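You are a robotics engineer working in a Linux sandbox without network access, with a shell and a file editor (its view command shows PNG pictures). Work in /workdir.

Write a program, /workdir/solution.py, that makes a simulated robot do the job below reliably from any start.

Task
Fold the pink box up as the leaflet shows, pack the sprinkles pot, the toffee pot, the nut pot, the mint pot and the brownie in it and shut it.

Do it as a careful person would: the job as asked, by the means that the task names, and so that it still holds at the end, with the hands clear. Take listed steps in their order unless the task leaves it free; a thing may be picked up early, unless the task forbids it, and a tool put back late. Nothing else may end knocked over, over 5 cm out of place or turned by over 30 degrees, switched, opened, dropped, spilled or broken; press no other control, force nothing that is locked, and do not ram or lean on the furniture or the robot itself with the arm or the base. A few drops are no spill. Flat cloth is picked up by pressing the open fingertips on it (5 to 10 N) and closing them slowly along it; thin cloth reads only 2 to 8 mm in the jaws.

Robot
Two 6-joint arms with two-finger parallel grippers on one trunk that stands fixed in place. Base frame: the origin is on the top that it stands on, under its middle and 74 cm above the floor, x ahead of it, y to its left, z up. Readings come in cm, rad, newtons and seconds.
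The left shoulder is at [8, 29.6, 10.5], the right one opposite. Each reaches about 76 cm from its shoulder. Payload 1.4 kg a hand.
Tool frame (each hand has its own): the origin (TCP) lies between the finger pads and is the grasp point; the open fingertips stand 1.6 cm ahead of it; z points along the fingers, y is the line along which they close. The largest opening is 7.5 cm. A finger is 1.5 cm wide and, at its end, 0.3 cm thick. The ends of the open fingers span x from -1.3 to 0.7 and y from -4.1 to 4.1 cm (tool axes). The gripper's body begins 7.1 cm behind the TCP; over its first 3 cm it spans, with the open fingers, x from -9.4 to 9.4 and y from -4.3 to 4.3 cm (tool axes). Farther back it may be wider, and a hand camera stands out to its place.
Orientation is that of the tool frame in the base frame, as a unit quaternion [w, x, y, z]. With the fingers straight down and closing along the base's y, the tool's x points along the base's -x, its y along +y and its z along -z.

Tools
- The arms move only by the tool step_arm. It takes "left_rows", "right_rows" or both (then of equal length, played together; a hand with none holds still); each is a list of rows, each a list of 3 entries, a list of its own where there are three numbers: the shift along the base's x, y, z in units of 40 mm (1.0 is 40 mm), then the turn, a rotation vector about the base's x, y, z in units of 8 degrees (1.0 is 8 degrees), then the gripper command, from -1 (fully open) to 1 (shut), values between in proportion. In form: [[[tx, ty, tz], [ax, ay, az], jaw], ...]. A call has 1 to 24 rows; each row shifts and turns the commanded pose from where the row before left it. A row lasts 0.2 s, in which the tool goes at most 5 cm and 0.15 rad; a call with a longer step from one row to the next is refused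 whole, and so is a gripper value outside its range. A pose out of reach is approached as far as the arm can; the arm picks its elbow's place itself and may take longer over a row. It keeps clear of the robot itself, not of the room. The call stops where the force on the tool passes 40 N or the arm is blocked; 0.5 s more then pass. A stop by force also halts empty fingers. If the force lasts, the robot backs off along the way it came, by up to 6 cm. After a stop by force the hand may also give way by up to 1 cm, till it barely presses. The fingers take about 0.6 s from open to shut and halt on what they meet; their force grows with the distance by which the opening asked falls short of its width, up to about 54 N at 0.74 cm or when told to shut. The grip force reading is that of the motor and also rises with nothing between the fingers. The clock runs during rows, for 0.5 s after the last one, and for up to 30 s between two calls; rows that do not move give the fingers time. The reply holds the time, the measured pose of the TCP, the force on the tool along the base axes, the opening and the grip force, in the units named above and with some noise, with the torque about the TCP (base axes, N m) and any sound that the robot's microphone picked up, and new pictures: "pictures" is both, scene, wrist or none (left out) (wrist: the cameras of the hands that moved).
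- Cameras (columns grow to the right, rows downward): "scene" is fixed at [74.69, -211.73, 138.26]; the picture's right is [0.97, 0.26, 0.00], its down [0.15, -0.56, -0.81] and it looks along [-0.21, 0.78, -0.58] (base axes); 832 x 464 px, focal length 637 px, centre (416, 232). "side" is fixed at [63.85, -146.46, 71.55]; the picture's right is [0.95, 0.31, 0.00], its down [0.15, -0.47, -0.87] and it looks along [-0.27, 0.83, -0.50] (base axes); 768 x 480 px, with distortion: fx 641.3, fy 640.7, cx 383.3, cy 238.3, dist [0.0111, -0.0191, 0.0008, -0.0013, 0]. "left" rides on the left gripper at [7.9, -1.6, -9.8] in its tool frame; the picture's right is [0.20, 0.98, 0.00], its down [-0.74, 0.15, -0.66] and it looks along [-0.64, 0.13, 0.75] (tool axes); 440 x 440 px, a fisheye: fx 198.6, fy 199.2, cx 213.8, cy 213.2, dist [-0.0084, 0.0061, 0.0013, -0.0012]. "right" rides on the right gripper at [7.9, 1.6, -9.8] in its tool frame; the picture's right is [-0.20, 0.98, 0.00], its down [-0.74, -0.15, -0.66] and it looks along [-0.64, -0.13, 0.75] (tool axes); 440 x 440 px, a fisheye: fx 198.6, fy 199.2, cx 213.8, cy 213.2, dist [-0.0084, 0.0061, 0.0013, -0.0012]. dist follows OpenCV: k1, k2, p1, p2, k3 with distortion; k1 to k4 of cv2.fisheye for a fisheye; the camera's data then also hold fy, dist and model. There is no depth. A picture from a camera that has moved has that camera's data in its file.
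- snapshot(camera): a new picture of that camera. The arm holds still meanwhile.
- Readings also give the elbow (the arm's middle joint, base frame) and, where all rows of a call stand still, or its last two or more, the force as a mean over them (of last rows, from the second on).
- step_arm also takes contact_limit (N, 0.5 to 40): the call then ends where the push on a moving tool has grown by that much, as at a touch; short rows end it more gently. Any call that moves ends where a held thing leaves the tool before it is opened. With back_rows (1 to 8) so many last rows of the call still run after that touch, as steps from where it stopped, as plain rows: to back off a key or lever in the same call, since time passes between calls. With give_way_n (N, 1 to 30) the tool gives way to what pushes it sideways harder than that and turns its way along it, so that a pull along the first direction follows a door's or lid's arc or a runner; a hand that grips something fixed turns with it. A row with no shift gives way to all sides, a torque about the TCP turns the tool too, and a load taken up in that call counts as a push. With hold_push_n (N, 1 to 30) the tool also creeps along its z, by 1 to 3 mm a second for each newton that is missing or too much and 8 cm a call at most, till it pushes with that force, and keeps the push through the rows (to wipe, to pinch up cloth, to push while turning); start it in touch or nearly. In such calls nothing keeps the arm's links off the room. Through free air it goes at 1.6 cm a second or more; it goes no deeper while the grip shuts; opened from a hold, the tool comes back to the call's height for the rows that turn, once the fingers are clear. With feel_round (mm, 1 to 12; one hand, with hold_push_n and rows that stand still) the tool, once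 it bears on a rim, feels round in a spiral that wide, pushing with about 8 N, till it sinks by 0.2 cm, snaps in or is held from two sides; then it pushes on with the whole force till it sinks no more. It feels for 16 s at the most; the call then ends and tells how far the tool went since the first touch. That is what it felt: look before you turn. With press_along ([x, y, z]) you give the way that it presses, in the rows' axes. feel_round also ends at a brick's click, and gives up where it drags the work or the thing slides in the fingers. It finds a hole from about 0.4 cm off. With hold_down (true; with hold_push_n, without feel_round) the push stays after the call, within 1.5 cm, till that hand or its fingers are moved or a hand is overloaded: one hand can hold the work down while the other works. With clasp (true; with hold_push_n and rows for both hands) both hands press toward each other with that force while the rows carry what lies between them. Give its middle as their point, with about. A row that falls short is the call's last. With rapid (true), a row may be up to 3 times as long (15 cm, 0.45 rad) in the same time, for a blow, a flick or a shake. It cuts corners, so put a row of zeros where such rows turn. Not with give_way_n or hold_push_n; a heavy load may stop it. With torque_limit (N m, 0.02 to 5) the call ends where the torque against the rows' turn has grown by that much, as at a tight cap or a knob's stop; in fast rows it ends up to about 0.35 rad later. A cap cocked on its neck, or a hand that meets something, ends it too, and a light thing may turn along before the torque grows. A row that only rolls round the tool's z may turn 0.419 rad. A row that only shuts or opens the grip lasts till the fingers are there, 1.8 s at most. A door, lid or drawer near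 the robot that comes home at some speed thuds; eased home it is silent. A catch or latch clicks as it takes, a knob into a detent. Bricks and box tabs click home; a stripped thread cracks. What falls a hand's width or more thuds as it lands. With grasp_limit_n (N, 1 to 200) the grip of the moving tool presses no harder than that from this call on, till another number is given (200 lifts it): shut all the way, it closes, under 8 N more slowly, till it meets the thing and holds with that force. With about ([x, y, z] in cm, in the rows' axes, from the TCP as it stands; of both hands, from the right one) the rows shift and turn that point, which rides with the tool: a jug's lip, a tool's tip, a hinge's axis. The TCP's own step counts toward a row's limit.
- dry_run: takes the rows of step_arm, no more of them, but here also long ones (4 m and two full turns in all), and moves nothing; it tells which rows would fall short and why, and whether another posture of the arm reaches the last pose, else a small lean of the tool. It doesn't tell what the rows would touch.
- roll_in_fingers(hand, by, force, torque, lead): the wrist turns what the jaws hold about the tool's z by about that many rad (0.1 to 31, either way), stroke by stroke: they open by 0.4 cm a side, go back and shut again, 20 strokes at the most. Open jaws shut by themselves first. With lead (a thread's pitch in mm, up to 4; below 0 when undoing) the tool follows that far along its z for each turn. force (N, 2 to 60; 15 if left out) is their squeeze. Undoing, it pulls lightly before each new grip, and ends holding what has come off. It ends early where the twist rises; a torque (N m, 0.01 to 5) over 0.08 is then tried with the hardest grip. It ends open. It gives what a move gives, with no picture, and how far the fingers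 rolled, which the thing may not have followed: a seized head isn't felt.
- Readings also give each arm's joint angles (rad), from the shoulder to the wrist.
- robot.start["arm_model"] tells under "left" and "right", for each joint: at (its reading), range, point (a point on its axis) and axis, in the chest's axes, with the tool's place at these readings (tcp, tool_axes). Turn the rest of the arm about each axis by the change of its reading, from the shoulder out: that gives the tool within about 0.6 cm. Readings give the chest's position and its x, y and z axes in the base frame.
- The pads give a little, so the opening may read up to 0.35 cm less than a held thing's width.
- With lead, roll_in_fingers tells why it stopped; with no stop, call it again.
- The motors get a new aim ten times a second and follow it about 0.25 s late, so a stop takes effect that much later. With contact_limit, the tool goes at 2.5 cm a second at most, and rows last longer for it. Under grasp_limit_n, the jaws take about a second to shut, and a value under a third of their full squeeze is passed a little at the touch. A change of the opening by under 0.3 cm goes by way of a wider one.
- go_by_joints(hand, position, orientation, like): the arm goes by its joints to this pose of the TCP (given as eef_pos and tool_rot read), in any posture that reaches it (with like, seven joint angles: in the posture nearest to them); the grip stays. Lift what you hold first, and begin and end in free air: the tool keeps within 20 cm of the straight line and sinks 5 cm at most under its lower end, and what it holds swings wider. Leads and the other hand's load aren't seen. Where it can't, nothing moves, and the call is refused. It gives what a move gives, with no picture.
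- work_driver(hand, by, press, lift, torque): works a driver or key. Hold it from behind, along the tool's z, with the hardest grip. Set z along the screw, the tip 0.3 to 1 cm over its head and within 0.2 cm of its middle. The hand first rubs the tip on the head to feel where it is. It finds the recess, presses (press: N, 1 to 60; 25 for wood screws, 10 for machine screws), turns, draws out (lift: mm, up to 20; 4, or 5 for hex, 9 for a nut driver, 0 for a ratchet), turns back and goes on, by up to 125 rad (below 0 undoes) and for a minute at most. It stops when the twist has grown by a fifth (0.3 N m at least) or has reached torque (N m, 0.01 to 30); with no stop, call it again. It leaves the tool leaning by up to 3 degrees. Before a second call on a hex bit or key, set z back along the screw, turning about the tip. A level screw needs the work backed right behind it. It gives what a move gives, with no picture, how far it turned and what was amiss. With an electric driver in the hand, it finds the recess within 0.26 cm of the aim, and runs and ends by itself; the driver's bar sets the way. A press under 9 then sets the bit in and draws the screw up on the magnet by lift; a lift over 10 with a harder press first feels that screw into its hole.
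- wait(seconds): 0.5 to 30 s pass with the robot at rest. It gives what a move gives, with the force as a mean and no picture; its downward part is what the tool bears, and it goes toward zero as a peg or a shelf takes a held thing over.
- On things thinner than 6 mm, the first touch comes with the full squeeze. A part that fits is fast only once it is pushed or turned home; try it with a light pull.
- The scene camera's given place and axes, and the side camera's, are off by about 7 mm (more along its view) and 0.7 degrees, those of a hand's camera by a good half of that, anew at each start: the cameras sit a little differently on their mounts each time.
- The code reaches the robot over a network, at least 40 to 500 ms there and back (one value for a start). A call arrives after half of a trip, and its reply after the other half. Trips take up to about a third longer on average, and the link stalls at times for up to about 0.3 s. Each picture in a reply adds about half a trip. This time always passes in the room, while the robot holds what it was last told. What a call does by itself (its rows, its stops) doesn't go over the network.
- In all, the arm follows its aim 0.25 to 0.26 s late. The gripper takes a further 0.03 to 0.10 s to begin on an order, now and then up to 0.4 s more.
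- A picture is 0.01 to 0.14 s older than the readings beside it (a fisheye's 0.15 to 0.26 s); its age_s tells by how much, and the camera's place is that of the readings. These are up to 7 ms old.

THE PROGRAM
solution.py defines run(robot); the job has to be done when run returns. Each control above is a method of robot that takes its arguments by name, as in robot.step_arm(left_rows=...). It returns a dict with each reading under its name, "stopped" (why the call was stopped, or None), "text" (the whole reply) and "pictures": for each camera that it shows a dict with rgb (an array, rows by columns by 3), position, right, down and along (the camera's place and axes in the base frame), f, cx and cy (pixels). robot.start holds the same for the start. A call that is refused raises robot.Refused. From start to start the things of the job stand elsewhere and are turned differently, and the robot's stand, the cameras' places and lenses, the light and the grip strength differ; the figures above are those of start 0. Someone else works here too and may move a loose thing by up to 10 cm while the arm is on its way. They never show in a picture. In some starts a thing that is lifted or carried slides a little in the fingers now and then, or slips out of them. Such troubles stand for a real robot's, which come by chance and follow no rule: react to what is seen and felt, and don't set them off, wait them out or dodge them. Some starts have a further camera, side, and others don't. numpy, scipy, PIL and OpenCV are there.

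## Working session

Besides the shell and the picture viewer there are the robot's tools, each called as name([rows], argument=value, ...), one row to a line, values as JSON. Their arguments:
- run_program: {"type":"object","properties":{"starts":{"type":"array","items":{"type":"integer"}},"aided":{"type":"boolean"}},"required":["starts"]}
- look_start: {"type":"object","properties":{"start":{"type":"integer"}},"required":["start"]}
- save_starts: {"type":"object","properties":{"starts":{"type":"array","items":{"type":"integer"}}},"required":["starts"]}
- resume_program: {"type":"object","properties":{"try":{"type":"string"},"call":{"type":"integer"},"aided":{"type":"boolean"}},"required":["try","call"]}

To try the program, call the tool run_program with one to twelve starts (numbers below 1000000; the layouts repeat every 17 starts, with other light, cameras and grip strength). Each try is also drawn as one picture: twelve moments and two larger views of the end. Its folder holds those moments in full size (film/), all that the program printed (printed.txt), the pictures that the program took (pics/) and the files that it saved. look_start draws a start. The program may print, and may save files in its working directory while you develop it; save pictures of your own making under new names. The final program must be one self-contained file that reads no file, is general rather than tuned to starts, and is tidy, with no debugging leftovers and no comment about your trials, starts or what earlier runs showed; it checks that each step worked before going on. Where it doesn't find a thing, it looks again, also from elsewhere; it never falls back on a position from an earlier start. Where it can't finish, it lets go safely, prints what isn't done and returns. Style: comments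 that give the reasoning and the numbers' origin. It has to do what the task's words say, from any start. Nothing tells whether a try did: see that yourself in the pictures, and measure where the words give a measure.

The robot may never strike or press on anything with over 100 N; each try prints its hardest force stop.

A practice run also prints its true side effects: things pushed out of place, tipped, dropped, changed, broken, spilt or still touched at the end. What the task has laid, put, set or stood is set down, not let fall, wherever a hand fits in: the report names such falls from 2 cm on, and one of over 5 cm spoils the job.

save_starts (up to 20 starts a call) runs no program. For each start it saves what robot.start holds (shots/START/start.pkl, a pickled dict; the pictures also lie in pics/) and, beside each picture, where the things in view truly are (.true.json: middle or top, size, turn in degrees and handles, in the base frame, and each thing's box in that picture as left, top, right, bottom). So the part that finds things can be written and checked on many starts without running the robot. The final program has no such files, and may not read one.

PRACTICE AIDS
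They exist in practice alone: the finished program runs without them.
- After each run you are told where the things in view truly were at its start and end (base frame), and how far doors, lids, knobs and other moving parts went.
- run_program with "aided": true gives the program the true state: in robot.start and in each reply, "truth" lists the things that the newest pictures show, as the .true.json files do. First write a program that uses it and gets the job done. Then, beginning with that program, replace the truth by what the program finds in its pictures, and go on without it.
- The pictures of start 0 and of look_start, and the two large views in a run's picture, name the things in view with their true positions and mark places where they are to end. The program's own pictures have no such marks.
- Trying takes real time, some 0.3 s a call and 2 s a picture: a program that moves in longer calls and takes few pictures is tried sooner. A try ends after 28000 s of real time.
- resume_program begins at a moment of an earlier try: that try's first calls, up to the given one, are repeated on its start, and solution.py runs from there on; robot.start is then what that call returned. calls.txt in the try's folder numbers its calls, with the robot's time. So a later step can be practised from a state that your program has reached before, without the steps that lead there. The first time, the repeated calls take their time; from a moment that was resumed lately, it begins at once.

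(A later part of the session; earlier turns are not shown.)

run_program(starts=[179,180,182,171,173])

```text
start 179: the program ran to its end; ended at 1725 s after 757 calls; force stops 0; side effects: none; picture: runs/087_start179/film.png
truly, at the start (base frame, cm): pink box middle [27.6, -28.6, 0.2], turned 55.0 degrees; sprinkles pot middle [55.1, -45.6, 1.4], turned -38.0 degrees; pink box inside top [27.5, -28.5, 0.3], turned 55.0 degrees; toffee pot middle [20.1, 0.4, 1.4], turned -152.0 degrees; nut pot middle [35.6, -57.5, 1.4], turned 55.0 degrees; mint pot middle [42.3, -67.2, 1.4], turned -33.0 degrees; brownie middle [63.3, -55.0, 1.2], turned 154.0 degrees; black shaft seal middle [28.3, 15.6, 0.7], turned -43.0 degrees; pink box left side middle [21.1, -37.8, 0.2], turned to 0.0 degrees (shut 90.0, open 0.0); pink box left front ear middle [30.8, -44.5, 0.2], turned to -0.0 degrees (shut 90.0, open 0.0); pink box left back ear middle [11.6, -31.0, 0.2], turned to 0.0 degrees (shut 90.0, open 0.0); pink box front wall middle [37.2, -35.3, 0.2], turned to -0.0 degrees (shut 90.0, open 0.0); pink box wall top middle [39.6, -37.0, 0.2], turned to -0.0 degrees (shut 90.0, open 0.0); pink box inner wall middle [41.9, -38.6, 0.2], turned to 0.0 degrees (shut 90.0, open 0.0); pink box back wall middle [18.0, -21.8, 0.2], turned to -0.0 degrees (shut 90.0, open 0.0); pink box left lid wing middle [2.7, -23.6, 0.2], turned to 0.0 degrees (shut 90.0, open 0.0)
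truly, at the end (base frame, cm): pink box middle [32.2, -36.4, 0.2], turned 34.0 degrees; sprinkles pot middle [31.5, -41.4, 1.7], turned -113.0 degrees; pink box inside top [32.1, -36.3, 0.3], turned 34.0 degrees; toffee pot middle [33.6, -30.5, 1.7], turned 111.0 degrees; nut pot middle [38.2, -37.6, 1.7], turned 49.0 degrees; mint pot middle [26.1, -34.9, 1.7], turned -128.0 degrees; brownie middle [31.6, -36.0, 1.5], turned 169.0 degrees; pink box lid middle [31.8, -35.8, 4.9], turned to 94.3 degrees (shut 90.0, open 0.0); pink box wall top middle [37.2, -43.7, 5.3], turned to 76.7 degrees (shut 90.0, open 0.0); pink box right lid wing middle [38.4, -31.7, 3.0], turned to 101.3 degrees (shut 90.0, open 0.0); pink box left lid wing middle [25.4, -40.5, 2.9], turned to 97.0 degrees (shut 90.0, open 0.0); pink box right side middle [39.3, -31.6, 2.7], turned to 91.0 degrees (shut 90.0, open 0.0); pink box inner wall middle [36.9, -43.4, 2.9], turned to 102.3 degrees (shut 90.0, open 0.0); pink box left side middle [25.0, -41.3, 2.7], turned to 89.7 degrees (shut 90.0, open 0.0); pink box lid flap middle [36.7, -43.0, 2.5], turned to 85.6 degrees (shut 90.0, open 0.0); pink box back wall middle [27.0, -28.8, 2.7], turned to 87.9 degrees (shut 90.0, open 0.0)
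truly, parts that move: pink box left side turns from 90 (shut) to 0 (open) degrees: 0 at the start, -0.2 to 137.6 on the way, 89.7 at the end; pink box left front ear turns from 90 (shut) to 0 (open) degrees: -0 at the start, -7.1 to 172 on the way, 89.6 at the end; pink box left back ear turns from 90 (shut) to 0 (open) degrees: 0 at the start, -6.4 to 172 on the way, 92 at the end; pink box front wall turns from 90 (shut) to 0 (open) degrees: -0 at the start, -0 to 90.7 on the way, 89.6 at the end; pink box wall top turns from 90 (shut) to 0 (open) degrees: -0 at the start, -0 to 84.7 on the way, 76.7 at the end; pink box inner wall turns from 90 (shut) to 0 (open) degrees: 0 at the start, 0 to 111 on the way, 102.3 at the end; pink box back wall turns from 90 (shut) to 0 (open) degrees: -0 at the start, -12.6 to 90.5 on the way, 87.9 at the end; pink box left lid wing turns from 90 (shut) to 0 (open) degrees: 0 at the start, 0 to 169.8 on the way, 97 at the end
put_in was stopped: stopped in row 11 (right hand): the held thing left the tool; the commanded pose is now the measured one
Done: the box is folded, packed and shut.

start 180: the program ran to its end; ended at 1336 s after 719 calls; force stops 0; side effects: none; picture: runs/087_start180/film.png
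truly, at the start (base frame, cm): pink box middle [24.4, -39.4, 0.2], turned 50.0 degrees; sprinkles pot middle [62.1, -66.4, 1.4], turned -49.0 degrees; pink box inside top [24.3, -39.3, 0.3], turned 50.0 degrees; toffee pot middle [19.6, 0.2, 1.4], turned -134.0 degrees; nut pot middle [47.2, -52.9, 1.4], turned -135.0 degrees; mint pot middle [50.6, -38.4, 1.4], turned 155.0 degrees; brownie middle [61.9, -39.0, 1.2], turned -82.0 degrees; pink box left side middle [17.1, -48.0, 0.2], turned to 0.0 degrees (shut 90.0, open 0.0); pink box left front ear middle [26.1, -55.6, 0.2], turned to -0.0 degrees (shut 90.0, open 0.0); pink box left back ear middle [8.3, -40.4, 0.2], turned to 0.0 degrees (shut 90.0, open 0.0); black shaft seal middle [28.3, 15.6, 0.7], turned -43.0 degrees; pink box front wall middle [33.4, -47.0, 0.2], turned to -0.0 degrees (shut 90.0, open 0.0); pink box wall top middle [35.6, -48.9, 0.2], turned to -0.0 degrees (shut 90.0, open 0.0); pink box back wall middle [15.5, -31.8, 0.2], turned to -0.0 degrees (shut 90.0, open 0.0); pink box inner wall middle [37.7, -50.7, 0.2], turned to -0.0 degrees (shut 90.0, open 0.0); pink box left lid wing middle [0.1, -32.2, 0.2], turned to 0.0 degrees (shut 90.0, open 0.0)
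truly, at the end (base frame, cm): pink box middle [33.0, -36.5, 0.2], turned 29.0 degrees; sprinkles pot middle [27.8, -34.6, 1.7], turned -93.0 degrees; pink box inside top [32.9, -36.3, 0.3], turned 29.0 degrees; toffee pot middle [34.9, -30.5, 1.7], turned 132.0 degrees; nut pot middle [31.5, -40.8, 1.7], turned 154.0 degrees; mint pot middle [38.5, -37.7, 1.7], turned 149.0 degrees; brownie middle [32.5, -35.9, 1.5], turned -107.0 degrees; pink box lid middle [32.6, -35.8, 5.7], turned to 89.7 degrees (shut 90.0, open 0.0); pink box wall top middle [37.3, -44.2, 5.3], turned to 79.3 degrees (shut 90.0, open 0.0); pink box left lid wing middle [26.0, -40.0, 3.7], turned to 100.7 degrees (shut 90.0, open 0.0); pink box lid flap middle [36.9, -43.5, 4.0], turned to 89.4 degrees (shut 90.0, open 0.0); pink box right lid wing middle [39.9, -32.3, 3.7], turned to 94.2 degrees (shut 90.0, open 0.0); pink box left side middle [25.4, -40.7, 2.7], turned to 89.2 degrees (shut 90.0, open 0.0); pink box inner wall middle [37.1, -43.9, 2.9], turned to 99.8 degrees (shut 90.0, open 0.0); pink box right side middle [40.6, -32.3, 2.7], turned to 89.1 degrees (shut 90.0, open 0.0); pink box back wall middle [28.5, -28.4, 2.7], turned to 87.5 degrees (shut 90.0, open 0.0)
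truly, parts that move: pink box left side turns from 90 (shut) to 0 (open) degrees: 0 at the start, 0 to 137.1 on the way, 89.2 at the end; pink box left front ear turns from 90 (shut) to 0 (open) degrees: -0 at the start, -7.3 to 172 on the way, 89.6 at the end; pink box left back ear turns from 90 (shut) to 0 (open) degrees: 0 at the start, -6.6 to 172 on the way, 91.5 at the end; pink box front wall turns from 90 (shut) to 0 (open) degrees: -0 at the start, -0 to 90.7 on the way, 89.5 at the end; pink box wall top turns from 90 (shut) to 0 (open) degrees: -0 at the start, -0 to 96.3 on the way, 79.3 at the end; pink box back wall turns from 90 (shut) to 0 (open) degrees: -0 at the start, -2.2 to 89.3 on the way, 87.5 at the end; pink box inner wall turns from 90 (shut) to 0 (open) degrees: -0 at the start, -0 to 108.4 on the way, 99.8 at the end; pink box left lid wing turns from 90 (shut) to 0 (open) degrees: 0 at the start, 0 to 171.1 on the way, 100.7 at the end
Done: the box is folded, packed and shut.

start 182: the program ran to its end; ended at 1431 s after 689 calls; force stops 0; side effects: none; picture: runs/087_start182/film.png
truly, at the start (base frame, cm): pink box middle [30.0, -38.1, 0.2], turned 73.0 degrees; sprinkles pot middle [46.1, -47.8, 1.7], turned 45.0 degrees; pink box inside top [29.8, -38.1, 0.3], turned 73.0 degrees; toffee pot middle [17.3, 2.8, 1.4], turned 23.0 degrees; nut pot middle [62.6, -33.1, 1.4], turned 45.0 degrees; mint pot middle [60.1, -40.7, 1.4], turned 120.0 degrees; brownie middle [47.4, -22.8, 1.2], turned 31.0 degrees; pink box left back ear middle [15.5, -45.3, 0.2], turned to 0.0 degrees (shut 90.0, open 0.0); pink box left side middle [26.6, -48.8, 0.2], turned to 0.0 degrees (shut 90.0, open 0.0);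 black shaft seal middle [28.3, 15.6, 0.7], turned -43.0 degrees; pink box left lid wing middle [4.7, -41.0, 0.2], turned to 0.0 degrees (shut 90.0, open 0.0); pink box back wall middle [18.8, -34.6, 0.2], turned to -0.0 degrees (shut 90.0, open 0.0); pink box left front ear middle [37.9, -52.3, 0.2], turned to 0.0 degrees (shut 90.0, open 0.0); pink box lid middle [8.1, -31.3, 0.2], turned to -0.0 degrees (shut 90.0, open 0.0); pink box front wall middle [41.2, -41.6, 0.2], turned to -0.0 degrees (shut 90.0, open 0.0); pink box wall top middle [43.9, -42.4, 0.2], turned to -0.0 degrees (shut 90.0, open 0.0)
truly, at the end (base frame, cm): pink box middle [32.9, -37.7, 0.2], turned 32.0 degrees; sprinkles pot middle [39.0, -39.3, 1.7], turned 63.0 degrees; pink box inside top [32.8, -37.6, 0.3], turned 32.0 degrees; toffee pot middle [27.2, -35.9, 1.7], turned -75.0 degrees; nut pot middle [31.5, -43.2, 1.7], turned -79.0 degrees; mint pot middle [34.5, -32.1, 1.7], turned -132.0 degrees; brownie middle [32.6, -37.3, 1.5], turned 77.0 degrees; pink box lid middle [32.5, -37.1, 5.2], turned to 92.9 degrees (shut 90.0, open 0.0); pink box wall top middle [37.5, -45.2, 5.3], turned to 78.8 degrees (shut 90.0, open 0.0); pink box right lid wing middle [39.5, -33.2, 3.2], turned to 95.3 degrees (shut 90.0, open 0.0); pink box left lid wing middle [26.0, -41.5, 3.2], turned to 100.6 degrees (shut 90.0, open 0.0); pink box lid flap middle [37.1, -44.5, 3.0], turned to 86.9 degrees (shut 90.0, open 0.0); pink box right side middle [40.3, -33.2, 2.7], turned to 89.5 degrees (shut 90.0, open 0.0); pink box inner wall middle [37.3, -44.9, 2.9], turned to 100.3 degrees (shut 90.0, open 0.0); pink box left side middle [25.5, -42.3, 2.7], turned to 89.9 degrees (shut 90.0, open 0.0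); pink box back wall middle [28.0, -29.8, 2.7], turned to 87.7 degrees (shut 90.0, open 0.0)
truly, parts that move: pink box left back ear turns from 90 (shut) to 0 (open) degrees: 0 at the start, -6.3 to 172 on the way, 90.9 at the end; pink box left side turns from 90 (shut) to 0 (open) degrees: 0 at the start, -0.1 to 137.7 on the way, 89.9 at the end; pink box left lid wing turns from 90 (shut) to 0 (open) degrees: 0 at the start, 0 to 170.4 on the way, 100.6 at the end; pink box back wall turns from 90 (shut) to 0 (open) degrees: -0 at the start, -5.3 to 90.5 on the way, 87.7 at the end; pink box left front ear turns from 90 (shut) to 0 (open) degrees: 0 at the start, -7.2 to 172 on the way, 89.6 at the end; pink box lid turns from 90 (shut) to 0 (open) degrees: -0 at the start, -5.9 to 93.3 on the way, 92.9 at the end; pink box front wall turns from 90 (shut) to 0 (open) degrees: -0 at the start, -0 to 90.7 on the way, 89.6 at the end; pink box wall top turns from 90 (shut) to 0 (open) degrees: -0 at the start, -0 to 89.9 on the way, 78.8 at the end
Done: the box is folded, packed and shut.

start 171: the program ran to its end; ended at 1411 s after 727 calls; force stops 0; side effects: none; picture: runs/087_start171/film.png
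truly, at the start (base frame, cm): pink box middle [24.5, 22.6, 0.2], turned -148.0 degrees; sprinkles pot middle [1.1, 51.3, 1.4], turned 20.0 degrees; pink box inside top [24.6, 22.4, 0.3], turned -148.0 degrees; toffee pot middle [0.9, -12.4, 1.4], turned 49.0 degrees; nut pot middle [29.2, 53.5, 1.4], turned 78.0 degrees; mint pot middle [12.3, 58.5, 1.4], turned -160.0 degrees; brownie middle [9.2, 69.4, 1.2], turned 0.0 degrees; pink box left side middle [34.0, 28.4, 0.2], turned to 0.0 degrees (shut 90.0, open 0.0); pink box left back ear middle [40.2, 18.5, 0.2], turned to 0.0 degrees (shut 90.0, open 0.0); pink box left front ear middle [27.9, 38.4, 0.2], turned to -0.0 degrees (shut 90.0, open 0.0); pink box back wall middle [30.7, 12.6, 0.2], turned to -0.0 degrees (shut 90.0, open 0.0); pink box front wall middle [18.3, 32.5, 0.2], turned to -0.0 degrees (shut 90.0, open 0.0); pink box left lid wing middle [45.4, 8.1, 0.2], turned to 0.0 degrees (shut 90.0, open 0.0); pink box lid flap middle [42.2, -6.1, 0.2], turned to 0.0 degrees (shut 90.0, open 0.0); pink box wall top middle [16.8, 35.0, 0.2], turned to -0.0 degrees (shut 90.0, open 0.0); pink box inner wall middle [15.3, 37.4, 0.2], turned to -0.0 degrees (shut 90.0, open 0.0)
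truly, at the end (base frame, cm): pink box middle [30.7, 37.9, 0.2], turned 149.0 degrees; sprinkles pot middle [26.1, 35.0, 1.7], turned -30.0 degrees; pink box inside top [30.6, 37.7, 0.3], turned 149.0 degrees; toffee pot middle [35.8, 39.0, 1.7], turned 124.0 degrees; nut pot middle [33.5, 31.5, 1.7], turned 118.0 degrees; mint pot middle [29.7, 43.6, 1.7], turned 38.0 degrees; brownie middle [30.8, 36.8, 1.5], turned 18.0 degrees; pink box lid middle [30.4, 37.3, 5.2], turned to 92.5 degrees (shut 90.0, open 0.0); pink box left lid wing middle [37.6, 33.4, 3.2], turned to 91.3 degrees (shut 90.0, open 0.0); pink box wall top middle [35.2, 45.5, 5.3], turned to 78.4 degrees (shut 90.0, open 0.0); pink box left side middle [38.2, 33.4, 2.7], turned to 89.3 degrees (shut 90.0, open 0.0); pink box back wall middle [26.0, 29.9, 2.7], turned to 88.0 degrees (shut 90.0, open 0.0); pink box right lid wing middle [23.6, 41.7, 3.2], turned to 92.5 degrees (shut 90.0, open 0.0); pink box lid flap middle [34.8, 44.8, 3.0], turned to 87.4 degrees (shut 90.0, open 0.0); pink box inner wall middle [35.0, 45.2, 2.9], turned to 100.6 degrees (shut 90.0, open 0.0); pink box left back ear middle [31.2, 27.3, 2.7], turned to 90.2 degrees (shut 90.0, open 0.0)
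truly, parts that move: pink box left side turns from 90 (shut) to 0 (open) degrees: 0 at the start, -0.1 to 138.6 on the way, 89.3 at the end; pink box left back ear turns from 90 (shut) to 0 (open) degrees: 0 at the start, -9 to 168.4 on the way, 90.2 at the end; pink box left front ear turns from 90 (shut) to 0 (open) degrees: -0 at the start, -9.7 to 172 on the way, 89.6 at the end; pink box back wall turns from 90 (shut) to 0 (open) degrees: -0 at the start, -2 to 88.1 on the way, 88 at the end; pink box front wall turns from 90 (shut) to 0 (open) degrees: -0 at the start, -0 to 90.7 on the way, 89.6 at the end; pink box left lid wing turns from 90 (shut) to 0 (open) degrees: 0 at the start, 0 to 167.1 on the way, 91.3 at the end; pink box lid flap turns from 90 (shut) to 0 (open) degrees: 0 at the start, 0 to 148.4 on the way, 87.4 at the end; pink box wall top turns from 90 (shut) to 0 (open) degrees: -0 at the start, -0 to 95.1 on the way, 78.4 at the end
move_thing was stopped: the jaws have missed a pot
shut was stopped: the card does not give
Done: the box is folded, packed and shut.

start 173: the program ran to its end; ended at 1433 s after 736 calls; force stops 0; side effects: none; picture: runs/087_start173/film.png
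truly, at the start (base frame, cm): pink box middle [28.0, -39.6, 0.2], turned 65.0 degrees; sprinkles pot middle [63.9, -45.2, 1.4], turned -133.0 degrees; pink box inside top [27.8, -39.6, 0.3], turned 65.0 degrees; toffee pot middle [25.9, -4.9, 1.4], turned -165.0 degrees; nut pot middle [50.9, -29.2, 1.4], turned 129.0 degrees; mint pot middle [53.1, -51.7, 1.4], turned 152.0 degrees; brownie middle [54.9, -60.0, 1.2], turned -46.0 degrees; pink box left side middle [23.2, -49.8, 0.2], turned to 0.0 degrees (shut 90.0, open 0.0); pink box left back ear middle [12.6, -44.8, 0.2], turned to 0.0 degrees (shut 90.0, open 0.0); black shaft seal middle [28.3, 15.6, 0.7], turned -43.0 degrees; pink box left front ear middle [33.8, -54.8, 0.2], turned to -0.0 degrees (shut 90.0, open 0.0); pink box back wall middle [17.4, -34.6, 0.2], turned to -0.0 degrees (shut 90.0, open 0.0); pink box left lid wing middle [2.6, -39.0, 0.2], turned to 0.0 degrees (shut 90.0, open 0.0); pink box front wall middle [38.6, -44.6, 0.2], turned to -0.0 degrees (shut 90.0, open 0.0); pink box lid middle [7.2, -29.9, 0.2], turned to 0.0 degrees (shut 90.0, open 0.0); pink box wall top middle [41.2, -45.9, 0.2], turned to -0.0 degrees (shut 90.0, open 0.0)
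truly, at the end (base frame, cm): pink box middle [31.0, -37.3, 0.2], turned 31.0 degrees; sprinkles pot middle [36.7, -38.5, 1.7], turned -124.0 degrees; pink box inside top [31.0, -37.2, 0.3], turned 31.0 degrees; toffee pot middle [25.4, -35.6, 1.7], turned 68.0 degrees; nut pot middle [29.9, -42.5, 1.7], turned 32.0 degrees; mint pot middle [32.7, -31.6, 1.7], turned -100.0 degrees; brownie middle [30.9, -36.9, 1.5], turned -14.0 degrees; pink box lid middle [30.7, -36.7, 5.3], turned to 92.2 degrees (shut 90.0, open 0.0); pink box wall top middle [35.6, -44.9, 5.3], turned to 84.1 degrees (shut 90.0, open 0.0); pink box right lid wing middle [37.7, -32.9, 3.3], turned to 96.0 degrees (shut 90.0, open 0.0); pink box left lid wing middle [24.0, -41.2, 3.3], turned to 93.6 degrees (shut 90.0, open 0.0); pink box lid flap middle [35.2, -44.2, 3.2], turned to 87.5 degrees (shut 90.0, open 0.0); pink box right side middle [38.5, -32.8, 2.7], turned to 89.5 degrees (shut 90.0, open 0.0); pink box inner wall middle [35.4, -44.6, 2.8], turned to 95.1 degrees (shut 90.0, open 0.0); pink box back wall middle [26.2, -29.4, 2.7], turned to 87.5 degrees (shut 90.0, open 0.0); pink box left side middle [23.6, -41.8, 2.7], turned to 89.5 degrees (shut 90.0, open 0.0)
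truly, parts that move: pink box left side turns from 90 (shut) to 0 (open) degrees: 0 at the start, -0.1 to 137 on the way, 89.5 at the end; pink box left back ear turns from 90 (shut) to 0 (open) degrees: 0 at the start, -5.1 to 172 on the way, 89.6 at the end; pink box left front ear turns from 90 (shut) to 0 (open) degrees: -0 at the start, -5.4 to 172 on the way, 89.6 at the end; pink box back wall turns from 90 (shut) to 0 (open) degrees: -0 at the start, -9 to 89.8 on the way, 87.5 at the end; pink box left lid wing turns from 90 (shut) to 0 (open) degrees: 0 at the start, 0 to 169 on the way, 93.6 at the end; pink box front wall turns from 90 (shut) to 0 (open) degrees: -0 at the start, -0 to 90.7 on the way, 89.5 at the end; pink box lid turns from 90 (shut) to 0 (open) degrees: 0 at the start, -5.1 to 92.4 on the way, 92.2 at the end; pink box wall top turns from 90 (shut) to 0 (open) degrees: -0 at the start, -0 to 86.8 on the way, 84.1 at the end
Done: the box is folded, packed and shut.
```

View /workdir/runs/087_start180/film.png

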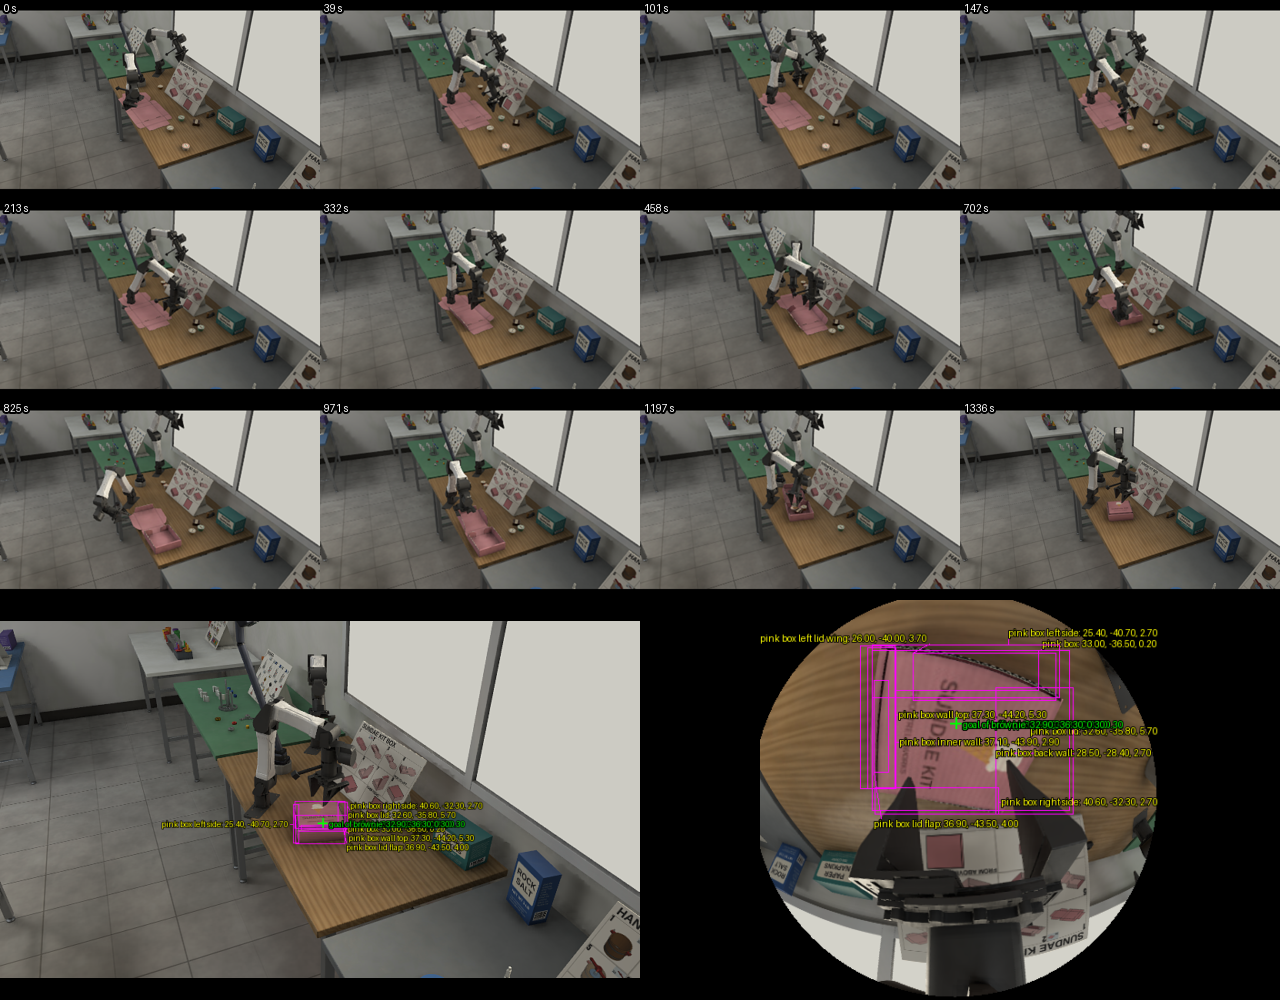

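```bash
cd /workdir && cat src/40_lid.py && ls runs/087_start180/film runs/087_start180/pics | tail -30
```

```text
# ---------------------------------------------------------------- the lid
def tilt_back(box, degrees):
    """Steps that stand the tray up on its back wall by so much, and put it down again."""
    # With the crease off the table only the lid's end bears on it, and the pads can hold the small torque.
    up = [tipped(box, 9.15, -a) for a in np.linspace(0, degrees, 10)]
    up = [(c + min(1.2, 0.4 * k) * Z, B) for k, (c, B) in enumerate(up)]
    return [up[1:], up[-2::-1]]


def fold_edge(h, name):
    """Clamp a wing or the flap while the lid stands off the table, take the lid down and fold it over."""
    at, axis = axis_of(name); out = np.cross(Z, axis); flat = dict(back=0, lid=0)
    first, tops = (max(40, h.angles['back'] + h.angles['lid'] + 20), (124,)) if name == 'flap' else (32, (140, 130, 120))
    def pose(grip, a): return h.on('lid', *astride(name, *grip, a, a, CARD), **flat)
    def path(top, *grip):
        crease = at + grip[0] * axis
        lift = h.on('lid', crease, np.eye(3))[0] - h.at(crease)
        q, Q = pose(grip, first); normal = h.dir(rot(axis, first) @ Z)
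        edge = h.on(name, crease + WIDTH[name[:4]] * out - CARD / 2 * Z, Q)[0]
        start = q + lift; start = start + normal * ((edge - start) @ normal - 0.6 + gap / 2) + 0.3 * Q[:, 2]
        return [(start - 4 * Q[:, 2], Q), (start, Q), (q + lift, Q)] + [pose(grip, a) for a in np.linspace(first + 25, top, 8)]
    gap = 4.5; spots = (0, 3, -3) if name == 'flap' else (24 * axis[1], 22 * axis[1], 26 * axis[1])
    grips = [(top, along, pitch, cam) for top in tops for along in spots for pitch in (0, 15, -15, 25, -25, 33, -33, 40, -40) for cam in (1, -1)]
    others = h.card([n for n in ('flap', 'wingL', 'wingR') if n != name], **flat)
    grip = grips[best(h, [path(*g) for g in grips], others)]; top = grip[0]; DBG('plan', grip)
    before, start, shut, *way = path(*grip)
    h.travel(*before, gap, over=9, grasp_limit_n=200); h.settle(before[0] + before[1][:, 2], before[1], within=0.2)
    h.go(*start, speed=1.5, trimmed=True)
    h.move([((start[0] + shut[0]) / 2, start[1], 2.2), (*shut, 0)], speed=0.5, grasp_limit_n=40, trimmed=True); h.grip(40)
    h.move([(*w, 0) for w in way], turn=6, trimmed=True); PEEK(h)
    h.move([(*w, 0) for w in way[-2:0:-1]], turn=6, trimmed=True)
    h.go(None, None, 3, grasp_limit_n=200, trimmed=True); h.withdraw(6, 4)


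# ---------------------------------------------------------------- packing
# The brownie stands in the middle, corners toward the walls, and the pots round it, 1 cm from it and from the wings' and the flap's way.
# The seat with the least room for a slanted hand comes first.
SEATS = {'brownie': ((0, 0.2),), 'pot': ((-4.1, 4.3), (4.1, 4.3), (-4.1, -3.9), (4.1, -3.9))}
# Where a side wall can be gripped when the box is full.
BETWEEN_POTS = (0.4,)


def in_box(h, thing):
    """A thing's place in the box frame."""
    c, B = h.box(); return (B.T @ (thing.p - c))[:2]


def seated(h, thing, seats):
    """Whether a thing stands on one of these seats and out of the lid's way: the flap swings in to y = -7.3 and the wings to x = 7.8."""
    x, y = in_box(h, thing)
    return abs(x) < 5.5 and y > -5.0 and any(math.dist((x, y), seat) < 2.3 for seat in SEATS[thing.kind] if seat in seats)


def take_stock(h):
    """Where the five things are, in the box or else on the table, and the views that show them."""
    views = look(h, 0, 12)
    if not stands(h, h.plan.close, 4): bring(h, h.plan.close, y=2, spots=BETWEEN_POTS); views = look(h, 0, 12)
    things = spot(h, views, h.at(0, 0, 0), 9, KIT); DBG('   stock', [(t.kind, in_box(h, t), round(t.score, 2)) for t in things])
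    return (things, views) if len(things) == 5 else survey(h, views)


def put_in(h, thing, things, seat, failures):
    """What stands far out can be held only at a slant. If the hand does not fit into the box like that, it sets the thing down nearer first."""
    def goals():
        places = [(h.at(*seat, 0), bearing(h.dir(1, 1, 0)) if thing.kind == 'brownie' else None, 0)]
        nearer = [p for p in h.plan.staging if min(np.linalg.norm(p - o.p) for o in things) > 8]
        return places + [(p, None, 0.5) for p in nearer[:1] if radius(thing.p) > 47]
    move_thing(h, thing, things, goals, failures, 9.5)
    if not floor_at(h, thing.p): move_thing(h, thing, things, goals, failures, 9.5)
    if not locate(h, [h.view(fresh=False)], (0.5, 1), 0.85) or not stands(h, h.plan.close, 4): raise Stopped('the box has been moved')


def pack(h):
    """Set the things on their seats, till a look into the box shows all of them there."""
    def free_seat():
        # The seat with the most room round it; of free ones, the first.
        pots = [in_box(h, o) for o in things if o is not thing and o.kind == 'pot']
        return max(SEATS[thing.kind], key=lambda seat: min([6.5] + [math.dist(seat, p) for p in pots]))
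    # The seats on which the hand has set something down: what has only fallen into the box is taken up again.
    served, things = set(), h.things
    for failures in range(6):
        # What lies in the box comes first, as it may be in the way; then the brownie, then the nearest pot.
        for thing in sorted((t for t in things if not seated(h, t, served)), key=lambda t: (not floor_at(h, t.p), t.kind == 'pot', radius(t.p))):
            seat = free_seat(); served.discard(seat)
            if not attempt(h, put_in, thing, things, seat, failures): break
            served.add(seat)
        else:
            if all(seated(h, t, served) for t in take_stock(h)[0]): return
        things = h.things = stand_up(h, take_stock, served)
    raise GiveUp('the things cannot all be packed')


# ---------------------------------------------------------------- shutting the lid
def behind_lid(g, up, off=0.0):
    """The shut fingers against the outside of the lid, which stands at this angle to the table. At first its end rests on their back."""
    lid = max(min(10, (up - 18) / 3), up - 90)
    reach, pitch = np.interp(up, (12, 30, 90, 120, 170), (14.8, 14.2, 10, 9, 9.5)), np.interp(up, (30, 55, 130, 170), (33, 22, 22, 38))
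    point, A = g.on('lid', (np.interp(up, (30, 90), (-5.5, -3)), 14.28 + reach, -off), np.eye(3), back=up - lid, lid=lid)
    ahead = rot(Z, np.interp(up, (50, 120), (-20, -8))) @ outward(point)
    R = frame(rot(np.cross(Z, ahead), pitch) @ ahead, -Z) @ rot(Z, 90)
    rim = (FINGERS - TIP * Z) @ R.T @ A
    return point - rim[rim[:, 1] + reach < 17.3, 2].max() * A[:, 2] - TIP * R[:, 2], R, 0


def astride_front(h, depth, gap, lean):
    """The jaws astride the front wall, the inner finger's tip so far below its top; with a gap to spare, they stand evenly round it."""
    t = math.radians(lean); spare = max(0, gap * math.cos(t) - 0.97 - depth * math.tan(t))
    return across(h, -8.33 + depth * math.tan(t) + spare / 2, 5.45 - depth, gap, lean, pitch=24)


def shut(h, start):
    """The other hand pushes the lid over from this angle, while this one holds the box and then makes a ramp that leads the flap in."""
    g = h.other; g.expect(back=h.angles['back'], lid=h.angles['lid'])
    p, R, _ = behind_lid(g, start, 0.5); g.travel(p - 4 * R[:, 2], R, 0, grasp_limit_n=200)
    h.study([glance(h, -2, -11, 11, 60)], (0.5, 1))
    q, Q, gap = astride_front(h, 2.2, 3.2, 0); h.travel(q + 5 * Z, Q, gap, grasp_limit_n=200)
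    if not h.descend(q, Q, (3.2, 1.5, 0)): raise Stopped('the jaws do not get astride the front wall')
    h.go(None, None, 0, rest=2, grasp_limit_n=35, trimmed=True); PEEK(h)
    q, Q = h.pose(); c, B = h.box(); h.put((c + B[:, 1] * ((q - c) @ B[:, 1] + 8.81), B))
    g.read(h.reply); g.settle(p - 3 * R[:, 2], R, within=0.2); g.go(p, R, speed=1.2, trimmed=True)
    g.move([behind_lid(g, up) for up in (*np.linspace(start, 40, 5), *range(50, 111, 10), 118)], speed=1.2, turn=4, trimmed=True); PEEK(h)
    # The flap would land on the front wall's top. The jaws rise and lean out, so that it slides in along the inner finger.
    h.read(g.reply); h.go(None, None, 1.5, grasp_limit_n=200, trimmed=True)
    h.track([astride_front(h, *w) for w in ((1.0, 1.5, 0), (0.7, 1.5, 12), (0.5, 1.5, 22), (0.5, 1.5, 26))], speed=0.6, turn=4); PEEK(h)
    g.read(h.reply); g.press([behind_lid(g, up) for up in (130, 140)], speed=1.2, turn=4)
    g.track([behind_lid(g, up) for up in (150, 155, 160, 165, 170, 173)], most=15, speed=0.6); PEEK(h)
    h.read(g.reply); h.withdraw(5, 2)
    # A lid that is not pushed fully home springs open again.
    g.track([behind_lid(g, up) for up in (177, 180, 183, 186)], speed=0.6); PEEK(h)
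    p, R = g.pose(); g.go(p + 1.5 * Z, R, speed=0.3); g.go(p + 5 * Z, R, speed=1)
    g.draw_in()


def is_shut(h):
    """An open lid stands too steep to be seen from above, but it leaves the things in sight."""
    view = glance(h, -2, -11, 11, 60)
    if len(spot(h, [view], h.at(0, 0, 0), 9, KIT)) > 1:
        h.expect(5, back=42, lid=45)
        return False
    look(h, 0, 13, (1.5, 3), lid=(90, 75), back=(88,))
    return h.angles['back'] + h.angles['lid'] > 175
665_right.json
665_right.png
682_right.json
682_right.png
684_right.json
684_right.png
702_right.json
702_right.png
704_right.json
704_right.png
721_right.json
721_right.png
723_right.json
723_right.png
726_right.json
726_right.png
731_left.json
731_left.png
734_left.json
734_left.png
736_left.json
736_left.png
739_right.json
739_right.png
773_right.json
773_right.png
775_right.json
775_right.png
779_right.json
779_right.png
```

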